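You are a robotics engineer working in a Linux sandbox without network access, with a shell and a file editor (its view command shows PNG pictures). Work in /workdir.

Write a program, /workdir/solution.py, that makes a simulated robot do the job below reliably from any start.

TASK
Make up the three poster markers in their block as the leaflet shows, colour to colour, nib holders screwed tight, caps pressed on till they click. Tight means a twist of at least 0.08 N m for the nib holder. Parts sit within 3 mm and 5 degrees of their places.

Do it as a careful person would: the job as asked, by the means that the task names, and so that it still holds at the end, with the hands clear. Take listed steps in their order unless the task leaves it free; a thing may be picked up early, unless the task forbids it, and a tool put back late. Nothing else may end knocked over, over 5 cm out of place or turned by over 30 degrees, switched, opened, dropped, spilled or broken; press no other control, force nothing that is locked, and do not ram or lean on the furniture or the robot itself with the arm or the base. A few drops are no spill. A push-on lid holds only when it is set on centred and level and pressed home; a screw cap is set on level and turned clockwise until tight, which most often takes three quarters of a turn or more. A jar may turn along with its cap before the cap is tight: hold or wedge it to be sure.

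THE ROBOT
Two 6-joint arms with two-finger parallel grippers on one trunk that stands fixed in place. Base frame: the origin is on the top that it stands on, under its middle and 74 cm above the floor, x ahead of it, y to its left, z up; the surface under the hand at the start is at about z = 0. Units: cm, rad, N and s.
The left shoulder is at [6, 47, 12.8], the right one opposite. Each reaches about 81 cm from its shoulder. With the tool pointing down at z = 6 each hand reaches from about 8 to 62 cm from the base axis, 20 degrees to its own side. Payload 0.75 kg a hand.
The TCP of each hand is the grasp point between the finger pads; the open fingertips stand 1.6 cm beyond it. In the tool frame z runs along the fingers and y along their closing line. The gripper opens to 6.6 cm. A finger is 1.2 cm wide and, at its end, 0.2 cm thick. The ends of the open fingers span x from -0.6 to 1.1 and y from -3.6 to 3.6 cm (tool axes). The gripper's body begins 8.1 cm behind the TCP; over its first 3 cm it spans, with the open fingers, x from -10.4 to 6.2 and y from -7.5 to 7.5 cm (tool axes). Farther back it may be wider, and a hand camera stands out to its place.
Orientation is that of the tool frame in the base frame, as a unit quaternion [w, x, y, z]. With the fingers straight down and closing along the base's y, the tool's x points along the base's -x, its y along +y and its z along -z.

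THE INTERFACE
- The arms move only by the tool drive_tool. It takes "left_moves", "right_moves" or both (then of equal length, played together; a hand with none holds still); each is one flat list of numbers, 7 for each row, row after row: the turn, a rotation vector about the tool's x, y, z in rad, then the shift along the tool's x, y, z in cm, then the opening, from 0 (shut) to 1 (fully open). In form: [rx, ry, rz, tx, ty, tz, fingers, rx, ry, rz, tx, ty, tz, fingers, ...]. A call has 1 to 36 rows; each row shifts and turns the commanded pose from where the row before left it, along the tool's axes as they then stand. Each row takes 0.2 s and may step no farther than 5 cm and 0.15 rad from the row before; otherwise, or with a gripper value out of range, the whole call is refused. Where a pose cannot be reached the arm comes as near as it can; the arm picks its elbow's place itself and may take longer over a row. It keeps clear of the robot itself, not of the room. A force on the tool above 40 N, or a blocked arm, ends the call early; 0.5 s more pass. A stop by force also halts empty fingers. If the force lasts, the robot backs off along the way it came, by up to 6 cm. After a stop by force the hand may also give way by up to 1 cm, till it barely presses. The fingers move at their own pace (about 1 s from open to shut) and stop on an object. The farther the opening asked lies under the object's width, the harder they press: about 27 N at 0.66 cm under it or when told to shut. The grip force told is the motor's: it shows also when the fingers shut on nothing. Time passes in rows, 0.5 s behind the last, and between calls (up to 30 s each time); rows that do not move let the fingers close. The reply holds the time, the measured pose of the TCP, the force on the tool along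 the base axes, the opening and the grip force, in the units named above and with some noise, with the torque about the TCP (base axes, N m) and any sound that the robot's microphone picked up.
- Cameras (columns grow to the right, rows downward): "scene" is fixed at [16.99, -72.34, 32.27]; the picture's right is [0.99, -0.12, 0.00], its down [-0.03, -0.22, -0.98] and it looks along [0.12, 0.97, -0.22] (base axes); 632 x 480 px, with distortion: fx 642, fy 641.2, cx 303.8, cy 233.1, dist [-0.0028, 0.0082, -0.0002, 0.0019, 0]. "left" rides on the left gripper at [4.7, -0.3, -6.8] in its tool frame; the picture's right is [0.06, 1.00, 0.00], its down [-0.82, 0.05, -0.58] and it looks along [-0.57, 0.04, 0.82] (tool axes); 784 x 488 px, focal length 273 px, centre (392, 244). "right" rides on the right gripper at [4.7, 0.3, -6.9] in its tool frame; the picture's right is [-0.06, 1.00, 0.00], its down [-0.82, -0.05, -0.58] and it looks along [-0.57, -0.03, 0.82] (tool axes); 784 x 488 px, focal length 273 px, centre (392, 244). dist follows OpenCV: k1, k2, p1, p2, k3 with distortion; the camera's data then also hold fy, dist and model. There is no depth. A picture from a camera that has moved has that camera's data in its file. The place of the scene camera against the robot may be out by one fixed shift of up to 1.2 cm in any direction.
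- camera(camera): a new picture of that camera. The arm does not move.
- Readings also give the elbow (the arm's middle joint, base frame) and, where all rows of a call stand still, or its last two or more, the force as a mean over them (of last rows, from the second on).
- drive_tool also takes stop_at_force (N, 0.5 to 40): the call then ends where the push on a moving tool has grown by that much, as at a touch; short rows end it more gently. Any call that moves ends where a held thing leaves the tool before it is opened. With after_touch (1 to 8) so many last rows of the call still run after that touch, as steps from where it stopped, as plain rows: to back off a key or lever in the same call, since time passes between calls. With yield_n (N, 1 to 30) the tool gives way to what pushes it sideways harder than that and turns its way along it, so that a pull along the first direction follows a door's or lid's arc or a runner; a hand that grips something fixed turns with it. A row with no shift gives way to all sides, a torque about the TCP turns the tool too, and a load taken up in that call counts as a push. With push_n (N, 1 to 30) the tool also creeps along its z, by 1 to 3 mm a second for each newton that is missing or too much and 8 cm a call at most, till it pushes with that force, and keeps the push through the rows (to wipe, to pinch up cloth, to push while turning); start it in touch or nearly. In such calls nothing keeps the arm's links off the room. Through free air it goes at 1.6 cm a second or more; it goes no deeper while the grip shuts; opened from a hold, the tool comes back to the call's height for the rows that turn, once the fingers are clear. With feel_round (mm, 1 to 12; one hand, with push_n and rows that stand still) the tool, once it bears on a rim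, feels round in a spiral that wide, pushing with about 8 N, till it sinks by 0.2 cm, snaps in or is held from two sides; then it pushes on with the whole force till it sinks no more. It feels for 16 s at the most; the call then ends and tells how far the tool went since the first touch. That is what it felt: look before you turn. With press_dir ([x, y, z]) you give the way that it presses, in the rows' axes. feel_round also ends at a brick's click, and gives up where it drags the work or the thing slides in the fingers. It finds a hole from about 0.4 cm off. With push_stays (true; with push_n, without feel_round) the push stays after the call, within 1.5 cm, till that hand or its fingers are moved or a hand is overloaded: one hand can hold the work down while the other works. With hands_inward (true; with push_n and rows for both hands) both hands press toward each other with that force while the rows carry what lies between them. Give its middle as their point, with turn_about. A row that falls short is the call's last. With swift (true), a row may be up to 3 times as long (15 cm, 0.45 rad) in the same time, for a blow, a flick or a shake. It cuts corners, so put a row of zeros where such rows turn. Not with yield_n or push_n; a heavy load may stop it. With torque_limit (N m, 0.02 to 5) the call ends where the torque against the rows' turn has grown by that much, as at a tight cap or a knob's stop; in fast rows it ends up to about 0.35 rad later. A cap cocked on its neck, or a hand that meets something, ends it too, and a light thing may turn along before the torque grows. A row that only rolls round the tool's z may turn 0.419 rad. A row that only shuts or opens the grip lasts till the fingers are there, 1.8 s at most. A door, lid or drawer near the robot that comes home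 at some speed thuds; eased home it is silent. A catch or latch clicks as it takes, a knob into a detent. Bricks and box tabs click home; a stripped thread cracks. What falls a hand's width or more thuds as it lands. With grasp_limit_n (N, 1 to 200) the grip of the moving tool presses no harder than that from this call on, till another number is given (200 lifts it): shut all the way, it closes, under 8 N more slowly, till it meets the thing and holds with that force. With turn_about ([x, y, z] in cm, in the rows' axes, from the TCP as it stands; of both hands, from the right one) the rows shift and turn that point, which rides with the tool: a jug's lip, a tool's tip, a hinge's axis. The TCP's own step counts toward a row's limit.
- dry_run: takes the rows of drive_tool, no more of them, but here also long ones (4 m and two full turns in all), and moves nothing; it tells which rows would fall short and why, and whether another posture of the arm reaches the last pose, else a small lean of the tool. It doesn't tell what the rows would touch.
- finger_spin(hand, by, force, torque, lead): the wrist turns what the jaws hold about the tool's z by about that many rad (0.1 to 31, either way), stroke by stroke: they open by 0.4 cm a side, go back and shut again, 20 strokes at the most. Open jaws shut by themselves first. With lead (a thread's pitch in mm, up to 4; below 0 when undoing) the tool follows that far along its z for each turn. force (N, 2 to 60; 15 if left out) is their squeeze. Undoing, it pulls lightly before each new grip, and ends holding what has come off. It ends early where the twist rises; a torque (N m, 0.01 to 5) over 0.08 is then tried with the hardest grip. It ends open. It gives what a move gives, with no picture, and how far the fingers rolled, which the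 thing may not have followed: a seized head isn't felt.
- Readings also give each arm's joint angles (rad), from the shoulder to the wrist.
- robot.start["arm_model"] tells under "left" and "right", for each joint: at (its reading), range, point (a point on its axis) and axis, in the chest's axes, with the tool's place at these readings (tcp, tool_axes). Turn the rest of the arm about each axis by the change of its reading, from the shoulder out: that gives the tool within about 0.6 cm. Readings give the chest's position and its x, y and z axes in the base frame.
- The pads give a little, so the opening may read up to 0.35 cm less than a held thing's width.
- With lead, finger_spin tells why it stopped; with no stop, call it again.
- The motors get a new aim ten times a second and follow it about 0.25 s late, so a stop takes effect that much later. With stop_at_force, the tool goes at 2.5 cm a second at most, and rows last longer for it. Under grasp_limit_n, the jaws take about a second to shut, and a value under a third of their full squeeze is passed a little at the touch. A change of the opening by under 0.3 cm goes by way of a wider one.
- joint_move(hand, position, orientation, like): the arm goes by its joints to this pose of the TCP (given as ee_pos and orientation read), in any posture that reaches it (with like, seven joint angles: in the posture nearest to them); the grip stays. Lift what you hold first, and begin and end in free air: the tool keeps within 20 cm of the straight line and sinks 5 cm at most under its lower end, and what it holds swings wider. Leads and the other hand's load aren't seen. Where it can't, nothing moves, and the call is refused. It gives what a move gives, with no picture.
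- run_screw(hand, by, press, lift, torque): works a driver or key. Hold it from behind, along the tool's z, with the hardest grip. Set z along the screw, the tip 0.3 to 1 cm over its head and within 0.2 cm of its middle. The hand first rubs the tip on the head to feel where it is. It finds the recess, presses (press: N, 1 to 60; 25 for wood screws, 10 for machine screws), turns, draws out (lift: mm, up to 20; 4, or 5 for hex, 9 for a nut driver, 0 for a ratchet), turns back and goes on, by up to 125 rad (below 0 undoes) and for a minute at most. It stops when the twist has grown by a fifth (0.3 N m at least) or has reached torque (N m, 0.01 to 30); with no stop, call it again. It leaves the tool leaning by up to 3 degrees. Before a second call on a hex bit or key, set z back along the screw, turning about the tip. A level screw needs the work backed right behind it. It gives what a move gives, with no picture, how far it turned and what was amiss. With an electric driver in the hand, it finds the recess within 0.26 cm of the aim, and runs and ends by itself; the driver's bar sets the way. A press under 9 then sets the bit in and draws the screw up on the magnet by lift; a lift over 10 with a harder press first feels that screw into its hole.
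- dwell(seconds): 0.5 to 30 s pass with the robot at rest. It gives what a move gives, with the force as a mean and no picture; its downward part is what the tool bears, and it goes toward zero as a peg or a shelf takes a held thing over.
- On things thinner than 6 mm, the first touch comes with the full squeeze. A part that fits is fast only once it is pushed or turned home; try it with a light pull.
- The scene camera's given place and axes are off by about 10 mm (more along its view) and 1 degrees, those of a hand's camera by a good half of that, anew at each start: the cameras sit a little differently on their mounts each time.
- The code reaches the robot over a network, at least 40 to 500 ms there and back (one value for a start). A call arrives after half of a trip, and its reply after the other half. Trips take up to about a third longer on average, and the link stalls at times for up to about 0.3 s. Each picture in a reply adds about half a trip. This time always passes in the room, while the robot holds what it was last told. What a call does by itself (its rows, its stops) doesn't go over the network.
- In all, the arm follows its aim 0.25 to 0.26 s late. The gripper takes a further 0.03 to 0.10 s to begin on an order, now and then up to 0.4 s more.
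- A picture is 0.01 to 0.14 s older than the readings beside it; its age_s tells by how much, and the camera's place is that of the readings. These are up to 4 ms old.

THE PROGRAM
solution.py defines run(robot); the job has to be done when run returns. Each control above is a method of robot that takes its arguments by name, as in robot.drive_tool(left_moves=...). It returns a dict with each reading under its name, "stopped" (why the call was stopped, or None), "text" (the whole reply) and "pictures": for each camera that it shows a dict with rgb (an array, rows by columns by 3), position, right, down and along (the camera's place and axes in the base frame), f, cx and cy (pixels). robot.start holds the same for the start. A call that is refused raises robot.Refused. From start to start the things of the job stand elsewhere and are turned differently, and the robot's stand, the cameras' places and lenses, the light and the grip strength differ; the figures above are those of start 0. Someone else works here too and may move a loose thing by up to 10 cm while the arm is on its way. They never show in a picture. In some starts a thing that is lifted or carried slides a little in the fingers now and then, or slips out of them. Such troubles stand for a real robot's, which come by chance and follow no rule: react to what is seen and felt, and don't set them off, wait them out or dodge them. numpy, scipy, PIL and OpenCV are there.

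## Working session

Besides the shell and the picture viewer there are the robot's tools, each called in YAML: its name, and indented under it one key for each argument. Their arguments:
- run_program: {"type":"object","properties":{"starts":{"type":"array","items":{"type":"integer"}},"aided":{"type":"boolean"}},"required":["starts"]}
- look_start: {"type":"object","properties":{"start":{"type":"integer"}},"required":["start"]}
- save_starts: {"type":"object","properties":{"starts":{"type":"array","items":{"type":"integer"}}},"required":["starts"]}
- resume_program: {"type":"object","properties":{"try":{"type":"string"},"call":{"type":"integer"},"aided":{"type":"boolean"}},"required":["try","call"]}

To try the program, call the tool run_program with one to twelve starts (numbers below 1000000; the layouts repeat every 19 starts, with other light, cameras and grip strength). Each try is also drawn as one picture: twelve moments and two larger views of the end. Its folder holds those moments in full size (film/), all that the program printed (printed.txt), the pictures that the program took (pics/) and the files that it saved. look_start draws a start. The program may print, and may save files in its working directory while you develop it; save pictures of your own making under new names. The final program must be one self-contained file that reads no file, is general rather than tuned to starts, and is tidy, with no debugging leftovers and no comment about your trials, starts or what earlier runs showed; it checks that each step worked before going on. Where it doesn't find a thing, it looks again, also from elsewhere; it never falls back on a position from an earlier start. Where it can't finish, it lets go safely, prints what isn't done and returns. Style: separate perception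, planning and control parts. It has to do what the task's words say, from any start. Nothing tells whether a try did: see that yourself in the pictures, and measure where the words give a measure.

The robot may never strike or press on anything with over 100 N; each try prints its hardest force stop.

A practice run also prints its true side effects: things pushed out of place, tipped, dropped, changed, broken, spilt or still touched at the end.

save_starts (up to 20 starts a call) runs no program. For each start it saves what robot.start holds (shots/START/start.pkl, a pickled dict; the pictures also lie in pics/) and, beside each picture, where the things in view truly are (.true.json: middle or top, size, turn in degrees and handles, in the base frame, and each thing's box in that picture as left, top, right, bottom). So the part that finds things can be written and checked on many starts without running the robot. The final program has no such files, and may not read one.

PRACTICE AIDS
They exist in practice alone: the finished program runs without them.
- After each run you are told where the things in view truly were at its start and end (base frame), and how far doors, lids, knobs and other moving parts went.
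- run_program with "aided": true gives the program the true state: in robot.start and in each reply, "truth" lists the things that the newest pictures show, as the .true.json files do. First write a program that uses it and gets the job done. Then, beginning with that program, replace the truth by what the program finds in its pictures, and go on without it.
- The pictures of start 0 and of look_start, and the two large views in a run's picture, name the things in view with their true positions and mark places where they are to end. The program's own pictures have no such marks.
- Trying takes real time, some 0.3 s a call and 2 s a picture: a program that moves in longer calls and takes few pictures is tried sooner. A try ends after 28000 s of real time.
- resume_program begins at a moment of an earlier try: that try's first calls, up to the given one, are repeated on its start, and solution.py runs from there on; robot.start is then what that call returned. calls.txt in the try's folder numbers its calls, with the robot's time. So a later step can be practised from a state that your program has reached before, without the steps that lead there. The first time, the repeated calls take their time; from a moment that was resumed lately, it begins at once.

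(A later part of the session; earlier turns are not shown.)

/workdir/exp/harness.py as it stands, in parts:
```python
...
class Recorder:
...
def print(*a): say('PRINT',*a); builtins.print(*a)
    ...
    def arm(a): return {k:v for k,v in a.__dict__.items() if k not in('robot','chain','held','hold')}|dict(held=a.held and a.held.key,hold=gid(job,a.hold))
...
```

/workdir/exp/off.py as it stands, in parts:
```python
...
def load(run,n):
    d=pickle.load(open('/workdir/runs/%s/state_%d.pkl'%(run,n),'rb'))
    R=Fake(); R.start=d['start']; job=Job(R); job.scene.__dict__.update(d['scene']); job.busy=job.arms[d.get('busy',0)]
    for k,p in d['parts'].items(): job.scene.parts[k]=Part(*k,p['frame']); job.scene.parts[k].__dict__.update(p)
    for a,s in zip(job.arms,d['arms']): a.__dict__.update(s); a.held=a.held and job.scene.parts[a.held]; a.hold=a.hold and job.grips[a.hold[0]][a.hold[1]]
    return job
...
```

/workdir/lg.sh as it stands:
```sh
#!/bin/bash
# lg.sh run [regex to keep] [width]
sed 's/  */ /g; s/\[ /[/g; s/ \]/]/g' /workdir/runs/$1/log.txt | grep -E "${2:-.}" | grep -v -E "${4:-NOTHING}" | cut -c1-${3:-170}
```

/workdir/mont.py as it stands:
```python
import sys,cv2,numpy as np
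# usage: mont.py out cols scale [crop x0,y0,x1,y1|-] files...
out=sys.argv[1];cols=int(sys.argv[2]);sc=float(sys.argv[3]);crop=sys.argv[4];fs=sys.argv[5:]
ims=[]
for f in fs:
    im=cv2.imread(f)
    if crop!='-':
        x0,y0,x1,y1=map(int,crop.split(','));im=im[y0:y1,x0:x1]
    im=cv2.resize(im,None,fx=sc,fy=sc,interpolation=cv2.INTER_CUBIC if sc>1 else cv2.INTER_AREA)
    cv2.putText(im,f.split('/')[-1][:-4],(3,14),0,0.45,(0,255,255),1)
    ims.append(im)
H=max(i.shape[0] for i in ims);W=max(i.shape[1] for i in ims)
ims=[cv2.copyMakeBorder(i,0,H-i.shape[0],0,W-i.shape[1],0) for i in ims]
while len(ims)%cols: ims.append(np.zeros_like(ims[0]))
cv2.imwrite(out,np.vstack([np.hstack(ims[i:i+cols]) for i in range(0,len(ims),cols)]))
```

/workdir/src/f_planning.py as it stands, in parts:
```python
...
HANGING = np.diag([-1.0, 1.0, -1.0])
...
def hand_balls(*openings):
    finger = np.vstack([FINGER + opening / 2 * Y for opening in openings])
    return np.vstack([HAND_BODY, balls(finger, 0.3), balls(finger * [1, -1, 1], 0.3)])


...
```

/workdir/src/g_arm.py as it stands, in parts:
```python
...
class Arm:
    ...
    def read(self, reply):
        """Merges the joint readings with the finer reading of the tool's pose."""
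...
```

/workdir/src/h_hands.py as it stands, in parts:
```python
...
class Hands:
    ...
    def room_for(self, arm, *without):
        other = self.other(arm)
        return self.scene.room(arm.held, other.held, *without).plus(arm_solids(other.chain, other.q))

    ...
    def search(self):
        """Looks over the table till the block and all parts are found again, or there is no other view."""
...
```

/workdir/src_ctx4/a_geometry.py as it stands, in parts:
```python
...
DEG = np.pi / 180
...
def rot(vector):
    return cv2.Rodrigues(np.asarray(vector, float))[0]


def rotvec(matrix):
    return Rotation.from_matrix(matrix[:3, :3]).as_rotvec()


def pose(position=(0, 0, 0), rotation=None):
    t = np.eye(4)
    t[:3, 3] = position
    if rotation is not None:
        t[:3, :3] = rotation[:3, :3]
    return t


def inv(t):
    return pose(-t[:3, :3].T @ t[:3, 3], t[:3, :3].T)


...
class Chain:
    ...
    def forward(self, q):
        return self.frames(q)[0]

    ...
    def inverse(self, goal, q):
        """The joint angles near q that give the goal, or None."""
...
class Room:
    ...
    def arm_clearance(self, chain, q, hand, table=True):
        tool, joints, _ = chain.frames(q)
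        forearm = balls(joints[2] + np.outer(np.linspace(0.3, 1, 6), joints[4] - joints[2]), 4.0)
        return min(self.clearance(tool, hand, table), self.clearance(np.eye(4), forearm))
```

```bash
cd /workdir; ./lg.sh 037_start86 . 175 | awk '/PLAN .* cap/{f=1} f' | grep -v -E 'paint|SNAP' | tail -62
```

```text
[416 860s 1244] slide r [14.01 7.95 17.5] err [0.04 -0.01 -0.01] [0.2 -0.1 0.1] F [-0.2 0.6 -1.4] w 2.17 q2 1.23
[416 860s 1244] ENTERED green cap [-0. -0.05 14.64]
[417 862s 1249] slide r [14.03 7.96 15.85] err [0.04 -0.07 0.37] [0.1 -0.1 -0.2] F [0.3 2.4 1.1] w 2.17 q2 1.27
[417 862s 1249] LOWERED green cap [-0.07 -0.05 13.37]
[419 865s 1252] << {} heard: snap
[420 867s 1253] slide r [13.51 6.13 20.6] err [-0.07 -0.01 -0.02] [-0.1 -0. 0.1] F [0.8 10.1 2.2] w 3.28 q2 1.24
[421 867s 1255] fit_marker [-0.01 0.16 0.03] [-0.4 -0.2 -2.7] share 0.77 n 97 at [14.1 7.99 6.03] barrel[13.6, 7.7, 5.9] t0 tridge[13.6, 7.7, 7.0] t0 holder[13.6, 7.7, 12.7] t
[421 867s 1255] presence green cap 0.99
[421 867s 1255] PRESS green cap
[424 876s 1264] fit_marker [-0.09 0.22 0.1] [-0.3 0. 0.] share 0.76 n 86 at [14.03 7.89 6.1] barrel[13.6, 7.7, 5.9] t0 tridge[13.6, 7.7, 7.0] t0 holder[13.6, 7.7, 12.7] t0 er 
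[424 876s 1264] presence green cap 0.89
[425 878s 1265] shut 0.0 25.8
[428 884s 1270] slide l [14.08 7.51 18.9] err [0.12 -0.04 -0.08] [0. -0.3 0.1] F [0.5 -3.1 -0.6] w 0.0 q2 1.51
[429 886s 1271] slide l [14.08 7.51 18.] err [-0.06 -0.01 0.16] [-0. 0.3 0.2] F [0.8 -5.6 3.3] w 0.0 q2 1.53
[430 888s 1274] push 16 [14.07 7.43 18.07] [2.1 -4.5 21.]
[431 891s 1278] push 25 [14.07 7.32 18.07] [2.2 -5.4 30.5]
[432 893s 1281] slide l [14.07 7.32 19.57] err [-0.12 0.42 -1.5] [1.9 0.3 -0.2] F [0.5 3.4 8.5] w 0.0 q2 1.57
[432 893s 1282] PLAN blue cap [19.79 -30.4 1.6] r12/1.9 cost 1.7 1s
[435 903s 1293] fit_loose [0.06 0.21 0.09] [-0.1 -0.2 0.] share 0.99 n 45
[436 906s 1294] slide r [19.84 -29.86 5.13] err [0.12 0.02 0.] [0.3 0. -0.2] F [-0.4 0.2 -0.6] w 4.48 q2 2.38
[437 907s 1296] slide r [19.85 -30.32 2.98] err [0.1 -0.02 -0.03] [0.2 0.1 0.2] F [0.6 2.4 -1.] w 4.48 q2 2.42
[438 909s 1298] shut 2.14 33.3
[439 911s 1299] slide r [19.95 -30.33 5.47] err [-0.07 -0.16 -0.01] [-0.3 0.1 -0.2] F [0.2 2. -1.] w 2.14 q2 2.38
[442 922s 1312] fit_held [0.03 -0.01 -0.02] [-0.1 -0.2 0.] share 1.00 n 25
[442 922s 1312] fit_block [0.04 0.04 -0.07] [-0.3 -0.1 -0.2] share 1.00 n 65
[442 922s 1312] fit_marker [-0.01 0.13 -0.] [-0.9 -0.1 2.1] share 0.70 n 100 at [14.25 1.82 6.] block[13.8, 1.5, 1.7] t0 barrel[13.8, 1.5, 5.9] t0 tridge[13.8, 1.4, 7.0] t0 ho
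[442 922s 1312] ENTER blue cap
[443 924s 1314] slide r [14.06 1.89 19.39] err [0.07 0.02 -0.29] [-0.5 -0.3 -0.2] F [-1.7 -0.3 -0.8] w 2.14 q2 1.24
[444 924s 1315] fit_held [0.01 0. -0.01] [0.2 -0.1 -0.] share 0.84 n 21
[444 924s 1315] fit_marker [0.04 0.15 -0.02] [-0.7 -0.1 -3.2] share 0.73 n 76 at [14.25 1.88 5.98] block[13.8, 1.5, 1.7] t0 barrel[13.8, 1.5, 5.9] t0 tridge[13.8, 1.4, 7.0] t0
[446 928s 1320] slide r [14.13 1.96 18.52] err [-0.04 0.01 -0.03] [0. 0. -0.2] F [-0.5 -2. -1.3] w 2.14 q2 1.27
[447 930s 1323] slide r [14.14 1.96 17.47] err [0.01 -0.01 -0.16] [0. -0. 0.1] F [-0.8 -2.2 -1.9] w 2.14 q2 1.30
[447 930s 1323] ENTERED blue cap [-0. -0.01 14.49]
[448 933s 1325] << {} heard: snap
[448 933s 1325] slide r [14.16 1.96 15.82] err [0.03 -0. 0.14] [0.2 0. 0.] F [-0.6 -0.9 1.1] w 2.14 q2 1.34
[448 933s 1325] LOWERED blue cap [0.01 -0.04 13.14]
[451 937s 1330] slide r [13.92 1.06 20.66] err [0.03 -0.09 -0.47] [-0.6 -0.1 0.2] F [0.3 0.6 -1.4] w 3.23 q2 1.26
[452 937s 1332] fit_marker [-0.09 0.16 0.08] [-0.9 -0.2 -2.9] share 0.73 n 93 at [14.23 1.74 6.08] block[13.8, 1.5, 1.7] t0 barrel[13.8, 1.5, 5.9] t0 tridge[13.9, 1.4, 7.0] t0
[452 937s 1332] presence blue cap 0.99
[452 937s 1333] PLAN red cap [24.08 -2.2 1.6] r0/1.9 cost 0.0 1s
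[454 942s 1338] fit_loose [-0.11 0.02 0.03] [-0.1 -0.2 1.] share 0.99 n 49
[455 945s 1339] slide r [24.2 -1.94 5.03] err [0.06 0.12 0.05] [0.3 0.1 -0.2] F [1.1 4.5 1.3] w 4.43 q2 1.38
[456 946s 1340] slide r [24.2 -1.95 2.83] err [-0.05 0.01 0.] [0. -0.1 0.1] F [-2.4 -5.8 -0.9] w 4.43 q2 1.42
[457 948s 1341] shut 2.18 32.9
[458 950s 1343] slide r [24.14 -1.91 5.37] err [-0.08 0.01 -0.38] [-0.3 0.4 0.1] F [-0.1 1.6 -1.] w 2.18 q2 1.38
[460 953s 1347] fit_held [-0.1 0.02 0.03] [1. -0.2 0.1] share 1.00 n 19
[460 953s 1347] fit_block [0.02 0.02 -0.09] [-0.1 -0.1 0.2] share 0.86 n 44
[460 953s 1347] fit_marker [0.02 0.13 -0.02] [-0.8 -0.4 1.7] share 0.78 n 111 at [14.35 -4.29 5.98] barrel[14.0, -4.7, 5.9] t0 tridge[14.0, -4.8, 7.0] t0 holder[14.0, -4.7, 12
[460 953s 1347] ENTER red cap
[461 956s 1350] slide r [14.2 -4.28 19.36] err [0.06 0.01 0.05] [-0. -0.1 0.] F [-0.3 1.9 -0.3] w 2.18 q2 1.35
[462 956s 1351] fit_held [0.05 -0.01 -0.05] [-0.1 0.1 -0.] share 0.82 n 14
[462 956s 1351] fit_marker [-0.09 0.15 -0.03] [-0.5 -0.2 -2.1] share 0.82 n 77 at [14.32 -4.32 5.97] barrel[14.0, -4.7, 5.9] t0 tridge[14.0, -4.8, 7.0] t0 holder[14.0, -4.7, 1
[464 960s 1355] slide r [14.27 -4.2 18.45] err [-0.01 -0.02 0.07] [0.1 0. 0.3] F [-0.3 3.1 1.5] w 2.18 q2 1.37
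[465 962s 1357] slide r [14.28 -4.19 17.4] err [0.05 -0.04 -0.1] [-0.2 -0.2 -0.1] F [0.6 -1.4 -0.6] w 2.18 q2 1.40
[465 962s 1357] ENTERED red cap [-0.05 -0.06 14.55]
[466 965s 1361] << {} heard: snap
[466 965s 1361] slide r [14.29 -4.19 15.75] err [0.01 -0. 0.16] [0.1 -0.2 0.2] F [1.3 7.8 7.1] w 2.18 q2 1.44
[466 965s 1361] LOWERED red cap [0.01 -0.02 13.16]
[469 969s 1366] slide r [14.31 -4.26 20.71] err [-0.06 -0.15 0.05] [0.1 -0.1 0.1] F [-0.7 -2.3 -1.8] w 3.28 q2 1.31
[470 969s 1368] fit_marker [-0.06 0.17 0.12] [-0.6 -0.3 -2.5] share 0.70 n 87 at [14.3 -4.39 6.12] barrel[14.0, -4.7, 5.9] t0 tridge[14.0, -4.8, 7.0] t0 holder[14.0, -4.7, 12.
[470 969s 1368] presence red cap 0.99
[471 974s 1370] PRINT All three markers are made up.
```

```bash
cd /workdir; ./lg.sh 037_start86 . 175 | awk '/PLAN .* cap/{f=1} f' | grep -v -E 'paint|SNAP' | head -42 | cut -c1-150; cat > /tmp/t.py <<'E'
import pickle,sys
D=pickle.load(open('/workdir/runs/037_start86/rec.pkl','rb'))
for i,(n,kw,r) in enumerate(D['log']):
    if i+1>=410 and n=='camera':
        print(i+1,[(t['centre'],t.get('tilt'),t.get('yaw')) for t in r.get('truth') or [] if 'cap' in t['name']])
print(D['log'][418][2]['text'][:900].split('truth')[0][-400:])
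E
./py /tmp/t.py; ls runs/037_start86 | grep -v -E '^f[0-9]|state' ; tail -5 runs/037_start86/printed.txt
```

```text
[381 785s 1170] PLAN green cap [12.25 -33.96 1.6] r12/1.9 cost 1.9 0s
[384 797s 1180] fit_loose [0.06 0.16 0.09] [-0. -0. -0.9] share 0.96 n 43
[385 799s 1181] << {} right hand out of reach, approached as far as the arm can: row 1 (row 1: the arm would meet the robot's body; short by 1.4 cm an
[385 799s 1181] slide r [12.64 -33.75 5.13] err [0.16 0.09 1.33] [0.8 -0.2 -0.1] F [1. -0.7 4.3] w 4.48 q2 2.60
[386 800s 1182] << {} right hand out of reach, approached as far as the arm can: row 1 (row 1: the arm would meet the robot's body; short by 1.7 cm an
[387 801s 1182] << {} right hand out of reach, approached as far as the arm can: row 1 (row 1: the arm would meet the robot's body; short by 1.0 cm an
[388 802s 1183] << {} right hand out of reach, approached as far as the arm can: row 1 (row 1: the arm would meet the robot's body; short by 1.0 cm an
[388 802s 1183] slide r [12.19 -33.82 2.98] err [0.57 0.12 3.41] [0.8 -0.1 -0.1] F [-0.5 -0.3 3.3] w 4.48 q2 2.60
[389 804s 1184] shut 0.0 26.0
[389 804s 1184] PRINT Setback: the fingers did not close on the green cap.
[393 812s 1192] SEARCH [('cap', 'green')]
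[403 832s 1213] SEARCHED [] [('red cap', [24.1, -2.2, 1.6], True, 6.6), ('blue cap', [19.8, -30.4, 1.6], True, 1.8), ('green cap', [12.2, -33.9, 1.6],
[403 832s 1214] PLAN green cap [12.24 -33.93 1.6] r24/1.9 cost 2.7 1s
[405 837s 1219] fit_loose [-0.15 0.25 0.11] [0. -0.1 -0.1] share 0.99 n 47
[406 839s 1220] slide r [11.58 -32.81 5.05] err [0.11 -0.02 0.01] [-0.1 -0.1 0.2] F [-0.6 -1. -2.6] w 4.4 q2 2.53
[407 841s 1221] slide r [12.03 -33.59 3.04] err [0.07 -0.02 -0.01] [-0.1 -0.3 0.] F [1.4 -0.6 -5.4] w 4.4 q2 2.59
[408 842s 1223] shut 2.17 32.9
[409 844s 1225] slide r [12.1 -33.58 5.54] err [0.04 0.05 0.15] [0.3 0.1 -0.1] F [-1.4 -0.6 1.9] w 2.17 q2 2.55
[411 851s 1233] fit_held [0.02 -0. 0.06] [0. -0.1 -0.] share 1.00 n 29
[411 851s 1234] fit_block [-0.06 0.01 -0.06] [-0.2 0.1 0.3] share 1.00 n 35
[411 851s 1234] fit_marker [0.04 0.11 -0.07] [-0.8 -0.1 0.3] share 0.77 n 110 at [14.17 8.05 5.94] barrel[13.6, 7.7, 5.9] t0 tridge[13.6, 7.7, 7.0] t0
[411 851s 1234] ENTER green cap
[412 853s 1236] slide r [13.95 7.88 19.46] err [0.13 0.1 -1.02] [-1. 0. -0.] F [1.2 8.7 2.5] w 2.17 q2 1.18
[413 853s 1238] fit_held [0.02 0. -0.02] [0.1 -0.2 -0.] share 0.86 n 25
[413 853s 1238] fit_marker [0. 0.15 -0.11] [-0.7 -0. -2.4] share 0.74 n 80 at [14.17 8.07 5.89] barrel[13.6, 7.7, 5.9] t0 tridge[13.6, 7.7, 7.0] t0 ho
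[415 857s 1241] slide r [14. 7.95 18.55] err [-0.02 0.02 -0.04] [-0.3 0.1 0.2] F [-0.7 6.8 1.8] w 2.17 q2 1.19
[416 860s 1244] slide r [14.01 7.95 17.5] err [0.04 -0.01 -0.01] [0.2 -0.1 0.1] F [-0.2 0.6 -1.4] w 2.17 q2 1.23
[416 860s 1244] ENTERED green cap [-0. -0.05 14.64]
[417 862s 1249] slide r [14.03 7.96 15.85] err [0.04 -0.07 0.37] [0.1 -0.1 -0.2] F [0.3 2.4 1.1] w 2.17 q2 1.27
[417 862s 1249] LOWERED green cap [-0.07 -0.05 13.37]
[419 865s 1252] << {} heard: snap
[420 867s 1253] slide r [13.51 6.13 20.6] err [-0.07 -0.01 -0.02] [-0.1 -0. 0.1] F [0.8 10.1 2.2] w 3.28 q2 1.24
[421 867s 1255] fit_marker [-0.01 0.16 0.03] [-0.4 -0.2 -2.7] share 0.77 n 97 at [14.1 7.99 6.03] barrel[13.6, 7.7, 5.9] t0 tridge[13.6, 7.7, 7.0] t0 
[421 867s 1255] presence green cap 0.99
[421 867s 1255] PRESS green cap
[424 876s 1264] fit_marker [-0.09 0.22 0.1] [-0.3 0. 0.] share 0.76 n 86 at [14.03 7.89 6.1] barrel[13.6, 7.7, 5.9] t0 tridge[13.6, 7.7, 7.0] t0 holde
[424 876s 1264] presence green cap 0.89
[425 878s 1265] shut 0.0 25.8
[428 884s 1270] slide l [14.08 7.51 18.9] err [0.12 -0.04 -0.08] [0. -0.3 0.1] F [0.5 -3.1 -0.6] w 0.0 q2 1.51
[429 886s 1271] slide l [14.08 7.51 18.] err [-0.06 -0.01 0.16] [-0. 0.3 0.2] F [0.8 -5.6 3.3] w 0.0 q2 1.53
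[430 888s 1274] push 16 [14.07 7.43 18.07] [2.1 -4.5 21.]
[431 891s 1278] push 25 [14.07 7.32 18.07] [2.2 -5.4 30.5]
411 [([23.6, -2.2, 1.6], 0, -155.0), ([19.9, -30.5, 1.6], 0, -167.0), ([16.7, 7.1, 17.5], 1, -163.0)]
413 [([23.6, -2.2, 1.6], 0, -155.0), ([19.9, -30.5, 1.6], 0, -167.0), ([13.7, 7.7, 17.1], 0, -163.0)]
421 [([23.6, -2.2, 1.6], 0, -155.0), ([19.9, -30.5, 1.6], 0, -167.0), ([13.7, 7.7, 14.9], 0, -165.0)]
424 [([23.6, -2.2, 1.6], 0, -155.0), ([19.9, -30.5, 1.6], 0, -167.0), ([13.7, 7.7, 14.9], 0, -165.0)]
435 [([23.6, -2.2, 1.6], 0, -155.0), ([19.9, -30.5, 1.6], 0, -167.0), ([13.6, 7.7, 14.9], 0, -165.0)]
442 [([23.6, -2.2, 1.6], 0, -155.0), ([16.9, 0.6, 18.0], 1, -1.0), ([13.6, 7.7, 14.9], 0, -165.0)]
444 [([23.6, -2.2, 1.6], 0, -155.0), ([13.9, 1.4, 17.9], 0, 1.0), ([13.6, 7.7, 14.9], 0, -165.0)]
452 [([23.6, -2.2, 1.6], 0, -155.0), ([13.8, 1.5, 14.7], 0, -2.0), ([13.6, 7.7, 14.9], 0, -165.0)]
454 [([23.6, -2.2, 1.6], 0, -155.0), ([13.8, 1.5, 14.7], 0, -2.0), ([13.6, 7.7, 14.9], 0, -165.0)]
460 [([17.0, -5.4, 18.4], 0, -124.0), ([13.8, 1.5, 14.7], 0, -2.0), ([13.6, 7.7, 14.9], 0, -165.0)]
462 [([14.1, -4.8, 18.2], 1, -122.0), ([13.8, 1.5, 14.7], 0, -2.0), ([13.6, 7.7, 14.9], 0, -165.0)]
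470 [([14.0, -4.7, 14.7], 0, -124.0), ([13.8, 1.5, 14.7], 0, -2.0), ([13.6, 7.7, 14.9], 0, -165.0)]
ean force: [0.36, 2.35, -1.21]
right_wrist_torque: [0.21, -0.07, 0.02]
right_gripper_width: 3.28
right_grasp_force: 0.0
right_joint angles: [1.487, 0.424, 0.0, 1.279, -0.148, 1.004, 0.164]
right_elbow: [7.49, -29.3, 37.69]
right joints allow a turn about the tool's z of: [2.793, -3.142]
chest position: [-0.02, -0.0, 12.79]
chest axes: [[1.0, 0.0, 0.0], [0.0, 1.0, 0.0], [0.0, 0.0, 1.0]]
heard: snap
calls.txt
film
film.png
log.txt
pics
printed.txt
rec.pkl
solution.py
start.pkl
Setback: the blue barrel is not where it was.
Setback: the fingers did not close on the green cap.
All three markers are made up.
```

```bash
cd /workdir; ./lg.sh 037_start106 . 165 | awk '/PLAN blue cap/{f=1} f' | grep -v -E 'paint|SNAP' | head -46 | sed 's/ at \[.*//'; for s in 85 89 94 80 86 106; do echo == $s;  ./lg.sh 037_start$s 'fit_loose|Setback|paint|PLAN' 110 | grep -B3 -A1 'where it was' ; done
```

```text
[448 905s 1306] PLAN blue cap [42.72 -28.2 1.6] r24/1.9 cost 2.5 0s
[451 913s 1312] fit_loose [0.11 0.06 -0.28] [-0.3 -0. 2.] share 0.98 n 47
[452 915s 1313] slide r [41.87 -27.86 4.66] err [-0.12 -0.13 -0.42] [0.1 0.7 0.] F [-0.8 -0.7 -3.] w 4.43 q2 2.04
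[453 917s 1314] slide r [42.73 -28.1 2.65] err [0.01 0.05 0.09] [0.4 0.2 0.1] F [2.3 2.1 1.1] w 4.43 q2 2.04
[454 918s 1315] shut 2.18 22.7
[455 920s 1317] slide r [42.78 -28.08 5.26] err [-0.23 -0.23 -0.35] [-0.4 0.4 -0.3] F [-1.3 -0.6 -1.9] w 2.18 q2 2.02
[457 926s 1323] fit_held [0.07 -0.01 0.] [-0.1 -0.1 0.1] share 1.00 n 29
[457 926s 1323] fit_block [0.05 -0.19 -0.03] [-0.1 -0.1 0.4] share 1.00 n 38
[457 926s 1323] fit_marker [-0.05 0.03 0.] [-0.5 -0.4 -3.4] share 0.76 n 109
[457 926s 1323] ENTER blue cap
[458 929s 1326] slide r [12.15 12.86 19.6] err [-0.4 0.1 -1.2] [-0.9 -0.3 0.1] F [0.5 8.1 1.3] w 2.18 q2 0.83
[459 929s 1327] fit_held [0.02 0.01 -0.03] [0.2 -0.1 -0.1] share 0.86 n 25
[459 929s 1327] fit_marker [-0.4 0.06 -0.03] [-0.8 -1.5 -4.3] share 0.79 n 80
[462 934s 1332] slide r [12.59 12.82 18.7] err [-0.03 -0.03 0.16] [0.2 0. -0.2] F [0.3 0.6 -2.7] w 2.18 q2 0.87
[463 937s 1334] slide r [12.57 12.84 17.66] err [-0.04 -0.06 0.18] [-0.1 -0.2 0.2] F [-0.2 -1.2 -1.9] w 2.18 q2 0.90
[463 937s 1334] ENTERED blue cap [0.02 0.06 14.83]
[464 940s 1337] slide r [12.53 12.87 16.01] err [-0.02 0.21 1.2] [1.5 -0.1 -0.] F [2.2 11.9 8.8] w 2.18 q2 0.95
[464 940s 1337] PRINT Setback: the blue cap is stuck.
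[466 943s 1341] SEARCH []
[487 987s 1401] SEARCHED [] [('blue cap', [42.8, -28.1, 1.3], True, 2.8)]
[487 987s 1401] PLAN blue cap [42.83 -28.14 1.32] r24/1.9 cost 3.9 0s
[487 987s 1404] PRINT Setback: the right arm has no free way.
[488 992s 1409] SEARCH []
[510 1039s 1472] SEARCHED [] [('blue cap', [42.8, -28.1, 1.3], True, 2.8)]
[510 1039s 1473] PLAN blue cap [42.83 -28.14 1.32] r24/1.9 > l0/1.9 cost 3.1 0s
[512 1046s 1484] fit_held [0.05 0. -0.] [-0. -0.1 -0.] share 1.00 n 30
[513 1048s 1486] slide r [29.52 -1.47 3.86] err [0.05 -0.08 -0.25] [-0.4 0.1 0.1] F [-1.3 -2.8 0.] w 2.16 q2 1.68
[514 1050s 1488] slide r [29.52 -1.47 2.81] err [0.06 0.1 0.1] [0. -0.1 -0.] F [1.7 4.3 3.2] w 2.16 q2 1.69
[517 1055s 1494] slide r [29.23 -3.14 7.32] err [-0.04 0.14 -0.91] [-0.9 0.5 0.1] F [1.2 3.2 -2.5] w 4.46 q2 1.71
[518 1055s 1495] fit_loose [0.06 -0.04 -0.19] [0.1 0. -0.6] share 0.98 n 47
[518 1055s 1496] PLAN blue cap [29.63 -1.43 1.6] l0/1.9 cost 0.0 1s
[521 1064s 1504] fit_loose [-0.06 -0.15 0.04] [-0.2 0. -0.2] share 1.00 n 50
[522 1066s 1505] slide l [29.73 -1.86 5.04] err [-0.04 -0.06 -0.04] [0.2 0.2 -0.1] F [-6.5 12.9 -2.1] w 4.48 q2 1.00
[523 1068s 1507] slide l [29.73 -1.87 2.84] err [0.06 0.03 -0.] [-0.1 -0.1 -0.1] F [-4.1 7. -0.9] w 4.48 q2 1.05
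[524 1069s 1508] shut 2.2 23.1
[525 1071s 1510] slide l [29.75 -1.82 5.5] err [-0.04 0.03 -1.05] [0.9 0.6 0.1] F [4.4 -7.9 -1.2] w 2.2 q2 0.99
[527 1075s 1516] fit_held [0.04 0. -0.] [0.2 -0.1 0.] share 1.00 n 19
[527 1075s 1516] fit_block [-0.02 0.08 0.1] [-0. -0.2 -0.] share 1.00 n 107
[527 1075s 1516] fit_marker [-0.09 -0.03 0.09] [0.6 -0.3 -0.4] share 0.76 n 105
[527 1075s 1516] ENTER blue cap
[528 1077s 1518] slide l [12.31 12.76 19.43] err [0.08 0.01 0.14] [-0.4 -0.2 0.3] F [0.3 -3.4 -0.1] w 2.2 q2 1.73
[529 1077s 1519] fit_held [0.08 0. -0.08] [-0.1 0. 0.] share 0.70 n 14
[529 1077s 1519] fit_marker [0.02 -0.12 0.08] [0.5 -0.8 0.5] share 0.86 n 73
[532 1083s 1525] slide l [12.32 12.67 18.49] err [0.04 0.14 0.01] [0.3 -0.1 -0.] F [-0.4 3.4 -3.7] w 2.2 q2 1.75
[533 1085s 1527] slide l [12.3 12.67 17.44] err [-0.02 0.05 0.09] [-0.1 0. 0.] F [-0.7 0.2 -0.9] w 2.2 q2 1.78
[533 1085s 1527] ENTERED blue cap [0.03 -0.04 14.74]
== 85
[26 42s 161] PLAN green barrel [23.44 33.02 1.1] l60/4.6 cost 2.9 0s
[29 68s 180] fit_loose [0. 0. 0.] [0. 0. 0.] share 0.00 n 0
[29 68s 180] paint green barrel 0.00 1.00
[29 68s 180] PRINT Setback: the green barrel is not where it was.
[43 91s 217] PLAN green barrel [27.98 40.08 1.09] l52/4.6 cost 2.7 0s
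== 89
[65 153s 303] PLAN green barrel [20.03 25.99 1.1] l52/4.6 cost 1.6 0s
[67 159s 310] fit_loose [0. 0. 0.] [0. 0. 0.] share 0.00 n 0
[67 159s 310] paint green barrel 0.00 1.00
[67 159s 310] PRINT Setback: the green barrel is not where it was.
[81 182s 343] PLAN green barrel [26.38 21.66 1.09] l60/4.6 cost 1.9 0s
--
[408 757s 1159] PLAN blue cap [18.42 -11.98 1.6] l12/1.9 cost 1.3 1s
[410 761s 1168] fit_loose [-0.47 -0.3 0.13] [-0. 0. -1.3] share 0.10 n 5
[410 761s 1168] paint blue cap 0.85 1.00
[410 761s 1168] PRINT Setback: the blue cap is not where it was.
[424 784s 1195] PLAN green cap [9.74 -14.15 1.6] l12/1.9 cost 1.2 1s
== 94
[383 788s 1217] PLAN red cap [34.1 -7.12 1.6] r0/1.9 cost 0.0 1s
[385 796s 1224] fit_loose [0. 0. 0.] [0. 0. 0.] share 0.00 n 0
[385 796s 1224] paint red cap 0.00 1.00
[385 796s 1224] PRINT Setback: the red cap is not where it was.
[399 822s 1253] PLAN red cap [33.74 -12.47 1.6] r12/1.9 cost 1.3 1s
== 80
[430 738s 1163] PLAN green cap [9.65 -16.35 1.6] r0/1.9 cost 0.0 1s
[432 741s 1167] fit_loose [0. 0. 0.] [0. 0. 0.] share 0.00 n 0
[432 741s 1167] paint green cap 0.00 1.00
[432 741s 1167] PRINT Setback: the green cap is not where it was.
[446 762s 1191] PLAN green cap [10.89 -21.84 1.6] r12/1.9 cost 1.3 1s
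== 86
[46 111s 244] PLAN blue barrel [28.83 10.48 1.1] l52/4.6 cost 1.5 0s
[48 119s 252] fit_loose [0. 0. 0.] [0. 0. 0.] share 0.00 n 0
[48 119s 252] paint blue barrel 0.00 1.00
[48 119s 252] PRINT Setback: the blue barrel is not where it was.
[62 145s 285] PLAN blue barrel [31.7 17.15 1.1] l60/4.6 cost 1.7 0s
== 106
[26 50s 161] PLAN red barrel [29.64 33.23 1.09] l52/4.6 cost 1.5 0s
[29 76s 180] fit_loose [0. 0. 0.] [0. 0. 0.] share 0.00 n 0
[29 76s 180] paint red barrel 0.00 1.00
[29 76s 180] PRINT Setback: the red barrel is not where it was.
[43 103s 216] PLAN red barrel [33.1 29.29 1.09] l60/4.6 cost 1.7 0s
```

```bash
cd /workdir; ./py exp/h1.py cap 037_start106 | cut -c1-160; ./py mont.py /tmp/m.jpg 2 0.7 - runs/037_start106/f457.jpg runs/037_start106/f459.jpg runs/037_start89/f410.jpg runs/037_start106/f529.jpg
```

```text
037106 418 red cap x [-0.02  0.01  0.05] [ 0.4 -0.1  0.1] share 1.00 n 20 tilt 0.6/1 rel [-0.01 -0.01 -0.05] n 116 off 2.9
037106 420 red cap x [0.01 0.   0.02] [ 0.1 -0.1  0. ] share 0.81 n 15 tilt 0.5/1 rel [-0.16  0.08  0.06] n 63 off 0.1
037106 437 green cap x [-0.11  0.   -0.02] [ 0.1 -0.1  0. ] share 0.95 n 17 tilt 1.2/2 rel [-0.27  0.13  0.13] n 95 off 2.8
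037106 439 green cap x [-0.09  0.   -0.03] [-0.1 -0.1  0. ] share 0.84 n 16 tilt 0.9/0 rel [-0.24  0.13  0.21] n 70 off 0.5
037106 457 blue cap x [ 0.07 -0.01  0.  ] [-0.1 -0.1  0.1] share 1.00 n 29 tilt 1.1/2 rel [-0.06  0.06 -0.02] n 110 off 2.7
037106 459 blue cap x [ 0.09  0.01 -0.02] [ 0.2 -0.1 -0.1] share 0.86 n 25 tilt 0.6/1 rel [-0.22  0.13  0.11] n 73 off 0.3
037106 512 blue cap x [ 0.13  0.   -0.02] [ 0.  -0.1 -0. ] share 1.00 n 30 tilt 0.6/2
037106 527 blue cap x [ 0.04  0.   -0.  ] [ 0.2 -0.1  0. ] share 1.00 n 19 tilt 0.6/1 rel [-0.14  0.    0.14] n 106 off 2.7
037106 529 blue cap x [ 0.11  0.   -0.08] [0.1 0.1 0. ] share 0.68 n 13 tilt 0.7/0 rel [-0.21  0.01  0.17] n 71 off 0.3
mean [-0.16  0.07  0.09] std [0.08 0.06 0.09] 8
```

View /tmp/m.jpg

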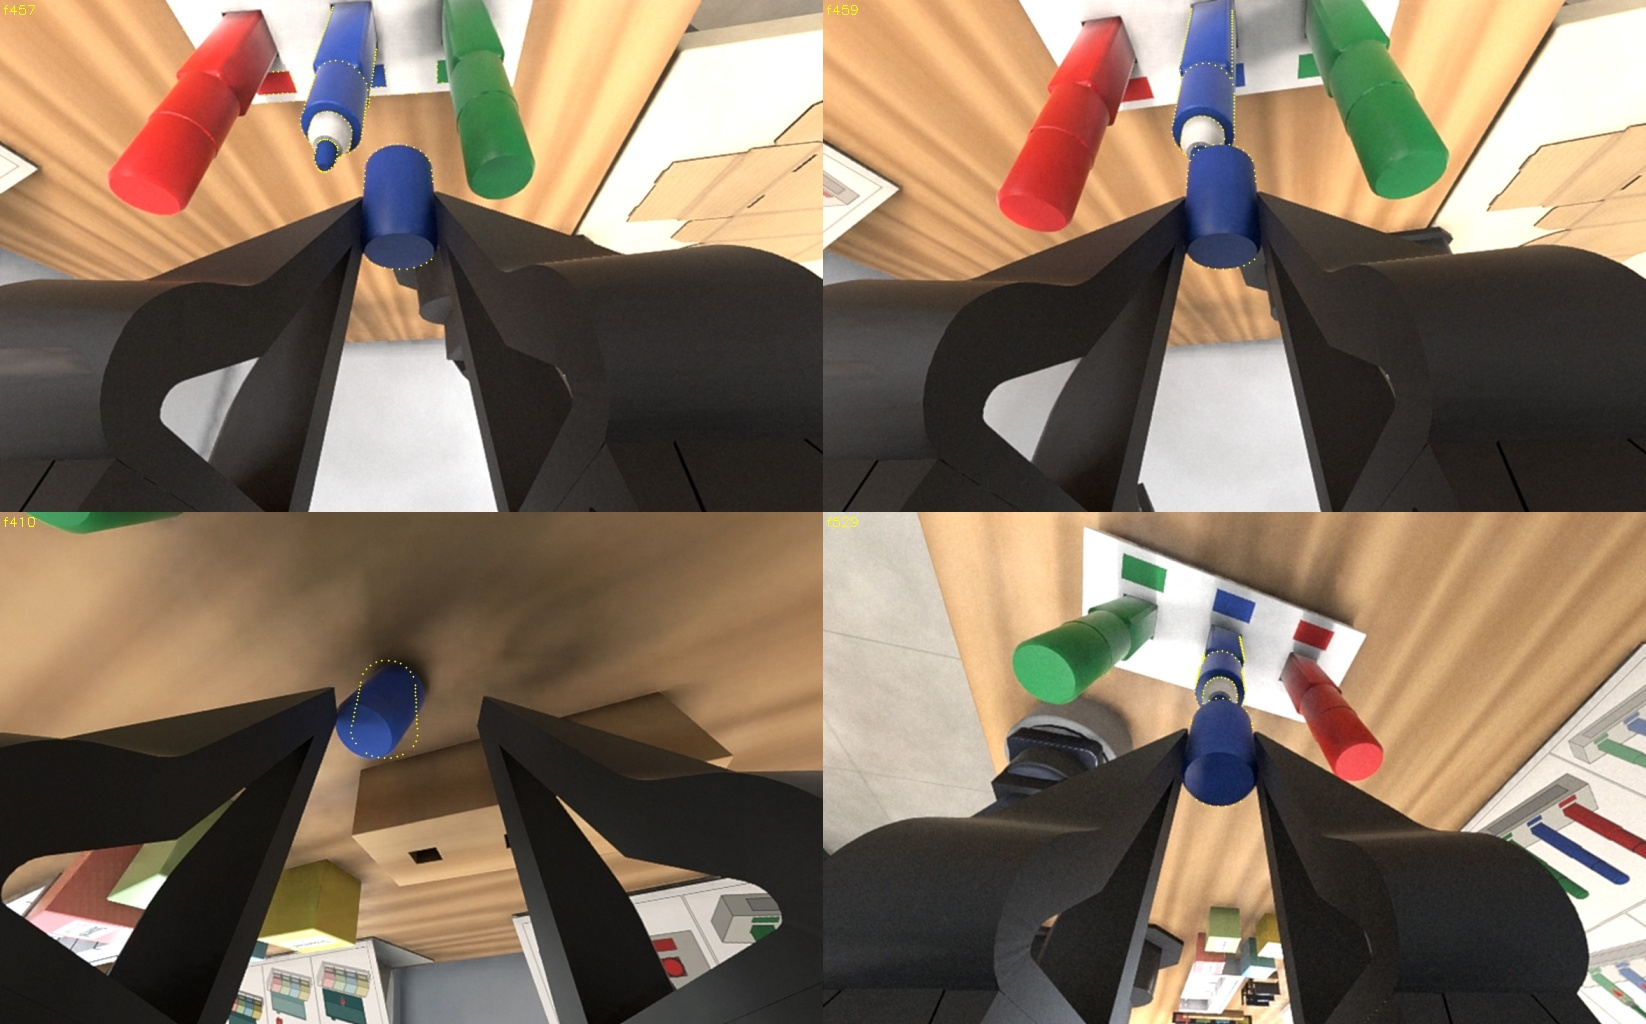

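```bash
cd /workdir; cat > /tmp/t.py <<'E'
import pickle,sys
D=pickle.load(open('/workdir/runs/037_start89/rec.pkl','rb'))
last=None
for i,(n,kw,r) in enumerate(D['log']):
    if n=='camera':
        c=[(t['centre'],t.get('tilt')) for t in r.get('truth') or [] if 'cap' in t['name'] and abs(t['centre'][0]-18)<7 and abs(t['centre'][1]+12)<8 and t['centre'][2]<3]
        if c and c!=last: print(i+1,c); last=c
E
./py /tmp/t.py; ./lg.sh 037_start89 'PLAN.*cap|SEARCHED|Setback' 200; cat > exp/z1.py <<'E'
import re,glob,sys,numpy as np
E=[]
for f in glob.glob('/workdir/runs/03[67]_*/log.txt'):
    L=open(f).read().split('\n')
    for i,l in enumerate(L):
        if 'ENTER ' in l:
            m=re.search(r'err \[(.*?)\]',L[i+1])
            if m: E.append([float(x) for x in m.group(1).split()])
E=np.array(E); print(len(E),E.mean(0),E.std(0)); print(np.sort(E[:,2])[:12],np.sort(E[:,2])[-5:])
E
./py exp/z1.py
```

```text
3 [([18.8, -11.8, 1.6], 0)]
410 [([18.3, -12.2, 1.9], 21)]
416 [([19.0, -11.7, 1.6], 0)]
[67 159s 310] PRINT Setback: the green barrel is not where it was.
[81 182s 343] SEARCHED [] [('red cap', [9.8, 3.1, 1.6], True, 5.6), ('blue cap', [18.4, -12.0, 1.6], True, 5.4), ('blue nib holder', [45.4, -9.0, 2.7], True, 5.3), ('green nib holder', [44.3, -22.3, 2
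[379 702s 1094] PLAN red cap [9.76 3.15 1.6] l0/1.9 cost 0.1 1s
[408 757s 1159] PLAN blue cap [18.42 -11.98 1.6] l12/1.9 cost 1.3 1s
[410 761s 1168] PRINT Setback: the blue cap is not where it was.
[424 784s 1194] SEARCHED [] [('green cap', [9.7, -14.1, 1.6], True, 3.9), ('blue cap', [18.6, -11.9, 1.6], True, 1.6)]
[424 784s 1195] PLAN green cap [9.74 -14.15 1.6] l12/1.9 cost 1.2 1s
[443 815s 1232] PLAN blue cap [18.56 -11.92 1.6] l24/1.9 cost 2.5 1s
199 [-0.01738693  0.05170854 -0.07708543] [0.12448974 0.11774299 0.33623327]
[-1.48 -1.2  -1.14 -1.12 -1.1  -1.07 -1.04 -1.02 -0.88 -0.84 -0.65 -0.61] [0.54 0.56 0.58 0.59 0.66]
```

```bash
cd /workdir; cat > /tmp/t.py <<'E'
from exp.off import *
np.set_printoptions(precision=2,suppress=True,linewidth=200)
job=load('037_start89',408); arm=job.arms[0]
D=pickle.load(open('/workdir/runs/037_start89/rec.pkl','rb'))
n,kw,r=D['log'][408]; print(n,list(kw),r['time_s'],D['log'][407][2]['time_s'],r['left_ee_pos'])
T=arm.chain.forward(arm.aim); q=arm.aim
room=job.room_for(arm); hand=hand_balls(4.45)
for row in np.reshape(kw['left_moves'],(-1,7)):
    T=T@pose(row[3:6],rot(row[:3])); q=arm.chain.inverse(T,q); t=arm.chain.forward(q+arm.offsets)
    print(t[:3,3],(rotvec(t@inv(pose(rotation=HANGING)))/DEG).round(),'%.2f'%room.arm_clearance(arm.chain,q+arm.offsets,hand))
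E
./py /tmp/t.py
```

```text
drive_tool ['left_moves'] 761.0 756.9 [18.15, -10.56, 5.09]
[33.03  5.35 21.28] [ -0.   0. -62.] 3.27
[31.89  2.8  19.53] [  1.  -2. -58.] 1.36
[30.47  0.38 17.74] [  1.  -3. -54.] 1.70
[28.84 -1.94 15.92] [  1.  -5. -50.] 3.41
[27.   -4.15 14.06] [  1.  -6. -47.] 4.00
[24.96 -6.24 12.18] [  0.  -8. -43.] 4.00
[22.72 -8.18 10.27] [ -1.  -9. -40.] 4.00
[20.32 -9.96  8.34] [ -2. -10. -36.] 2.74
[ 17.74 -11.57   6.39] [ -3. -12. -33.] 1.71
[ 17.74 -11.57   6.39] [ -3. -12. -33.] 1.71
[ 17.74 -11.57   6.39] [ -3. -12. -33.] 1.71
[ 17.74 -11.54   7.29] [ -3. -12. -33.] 2.49
```

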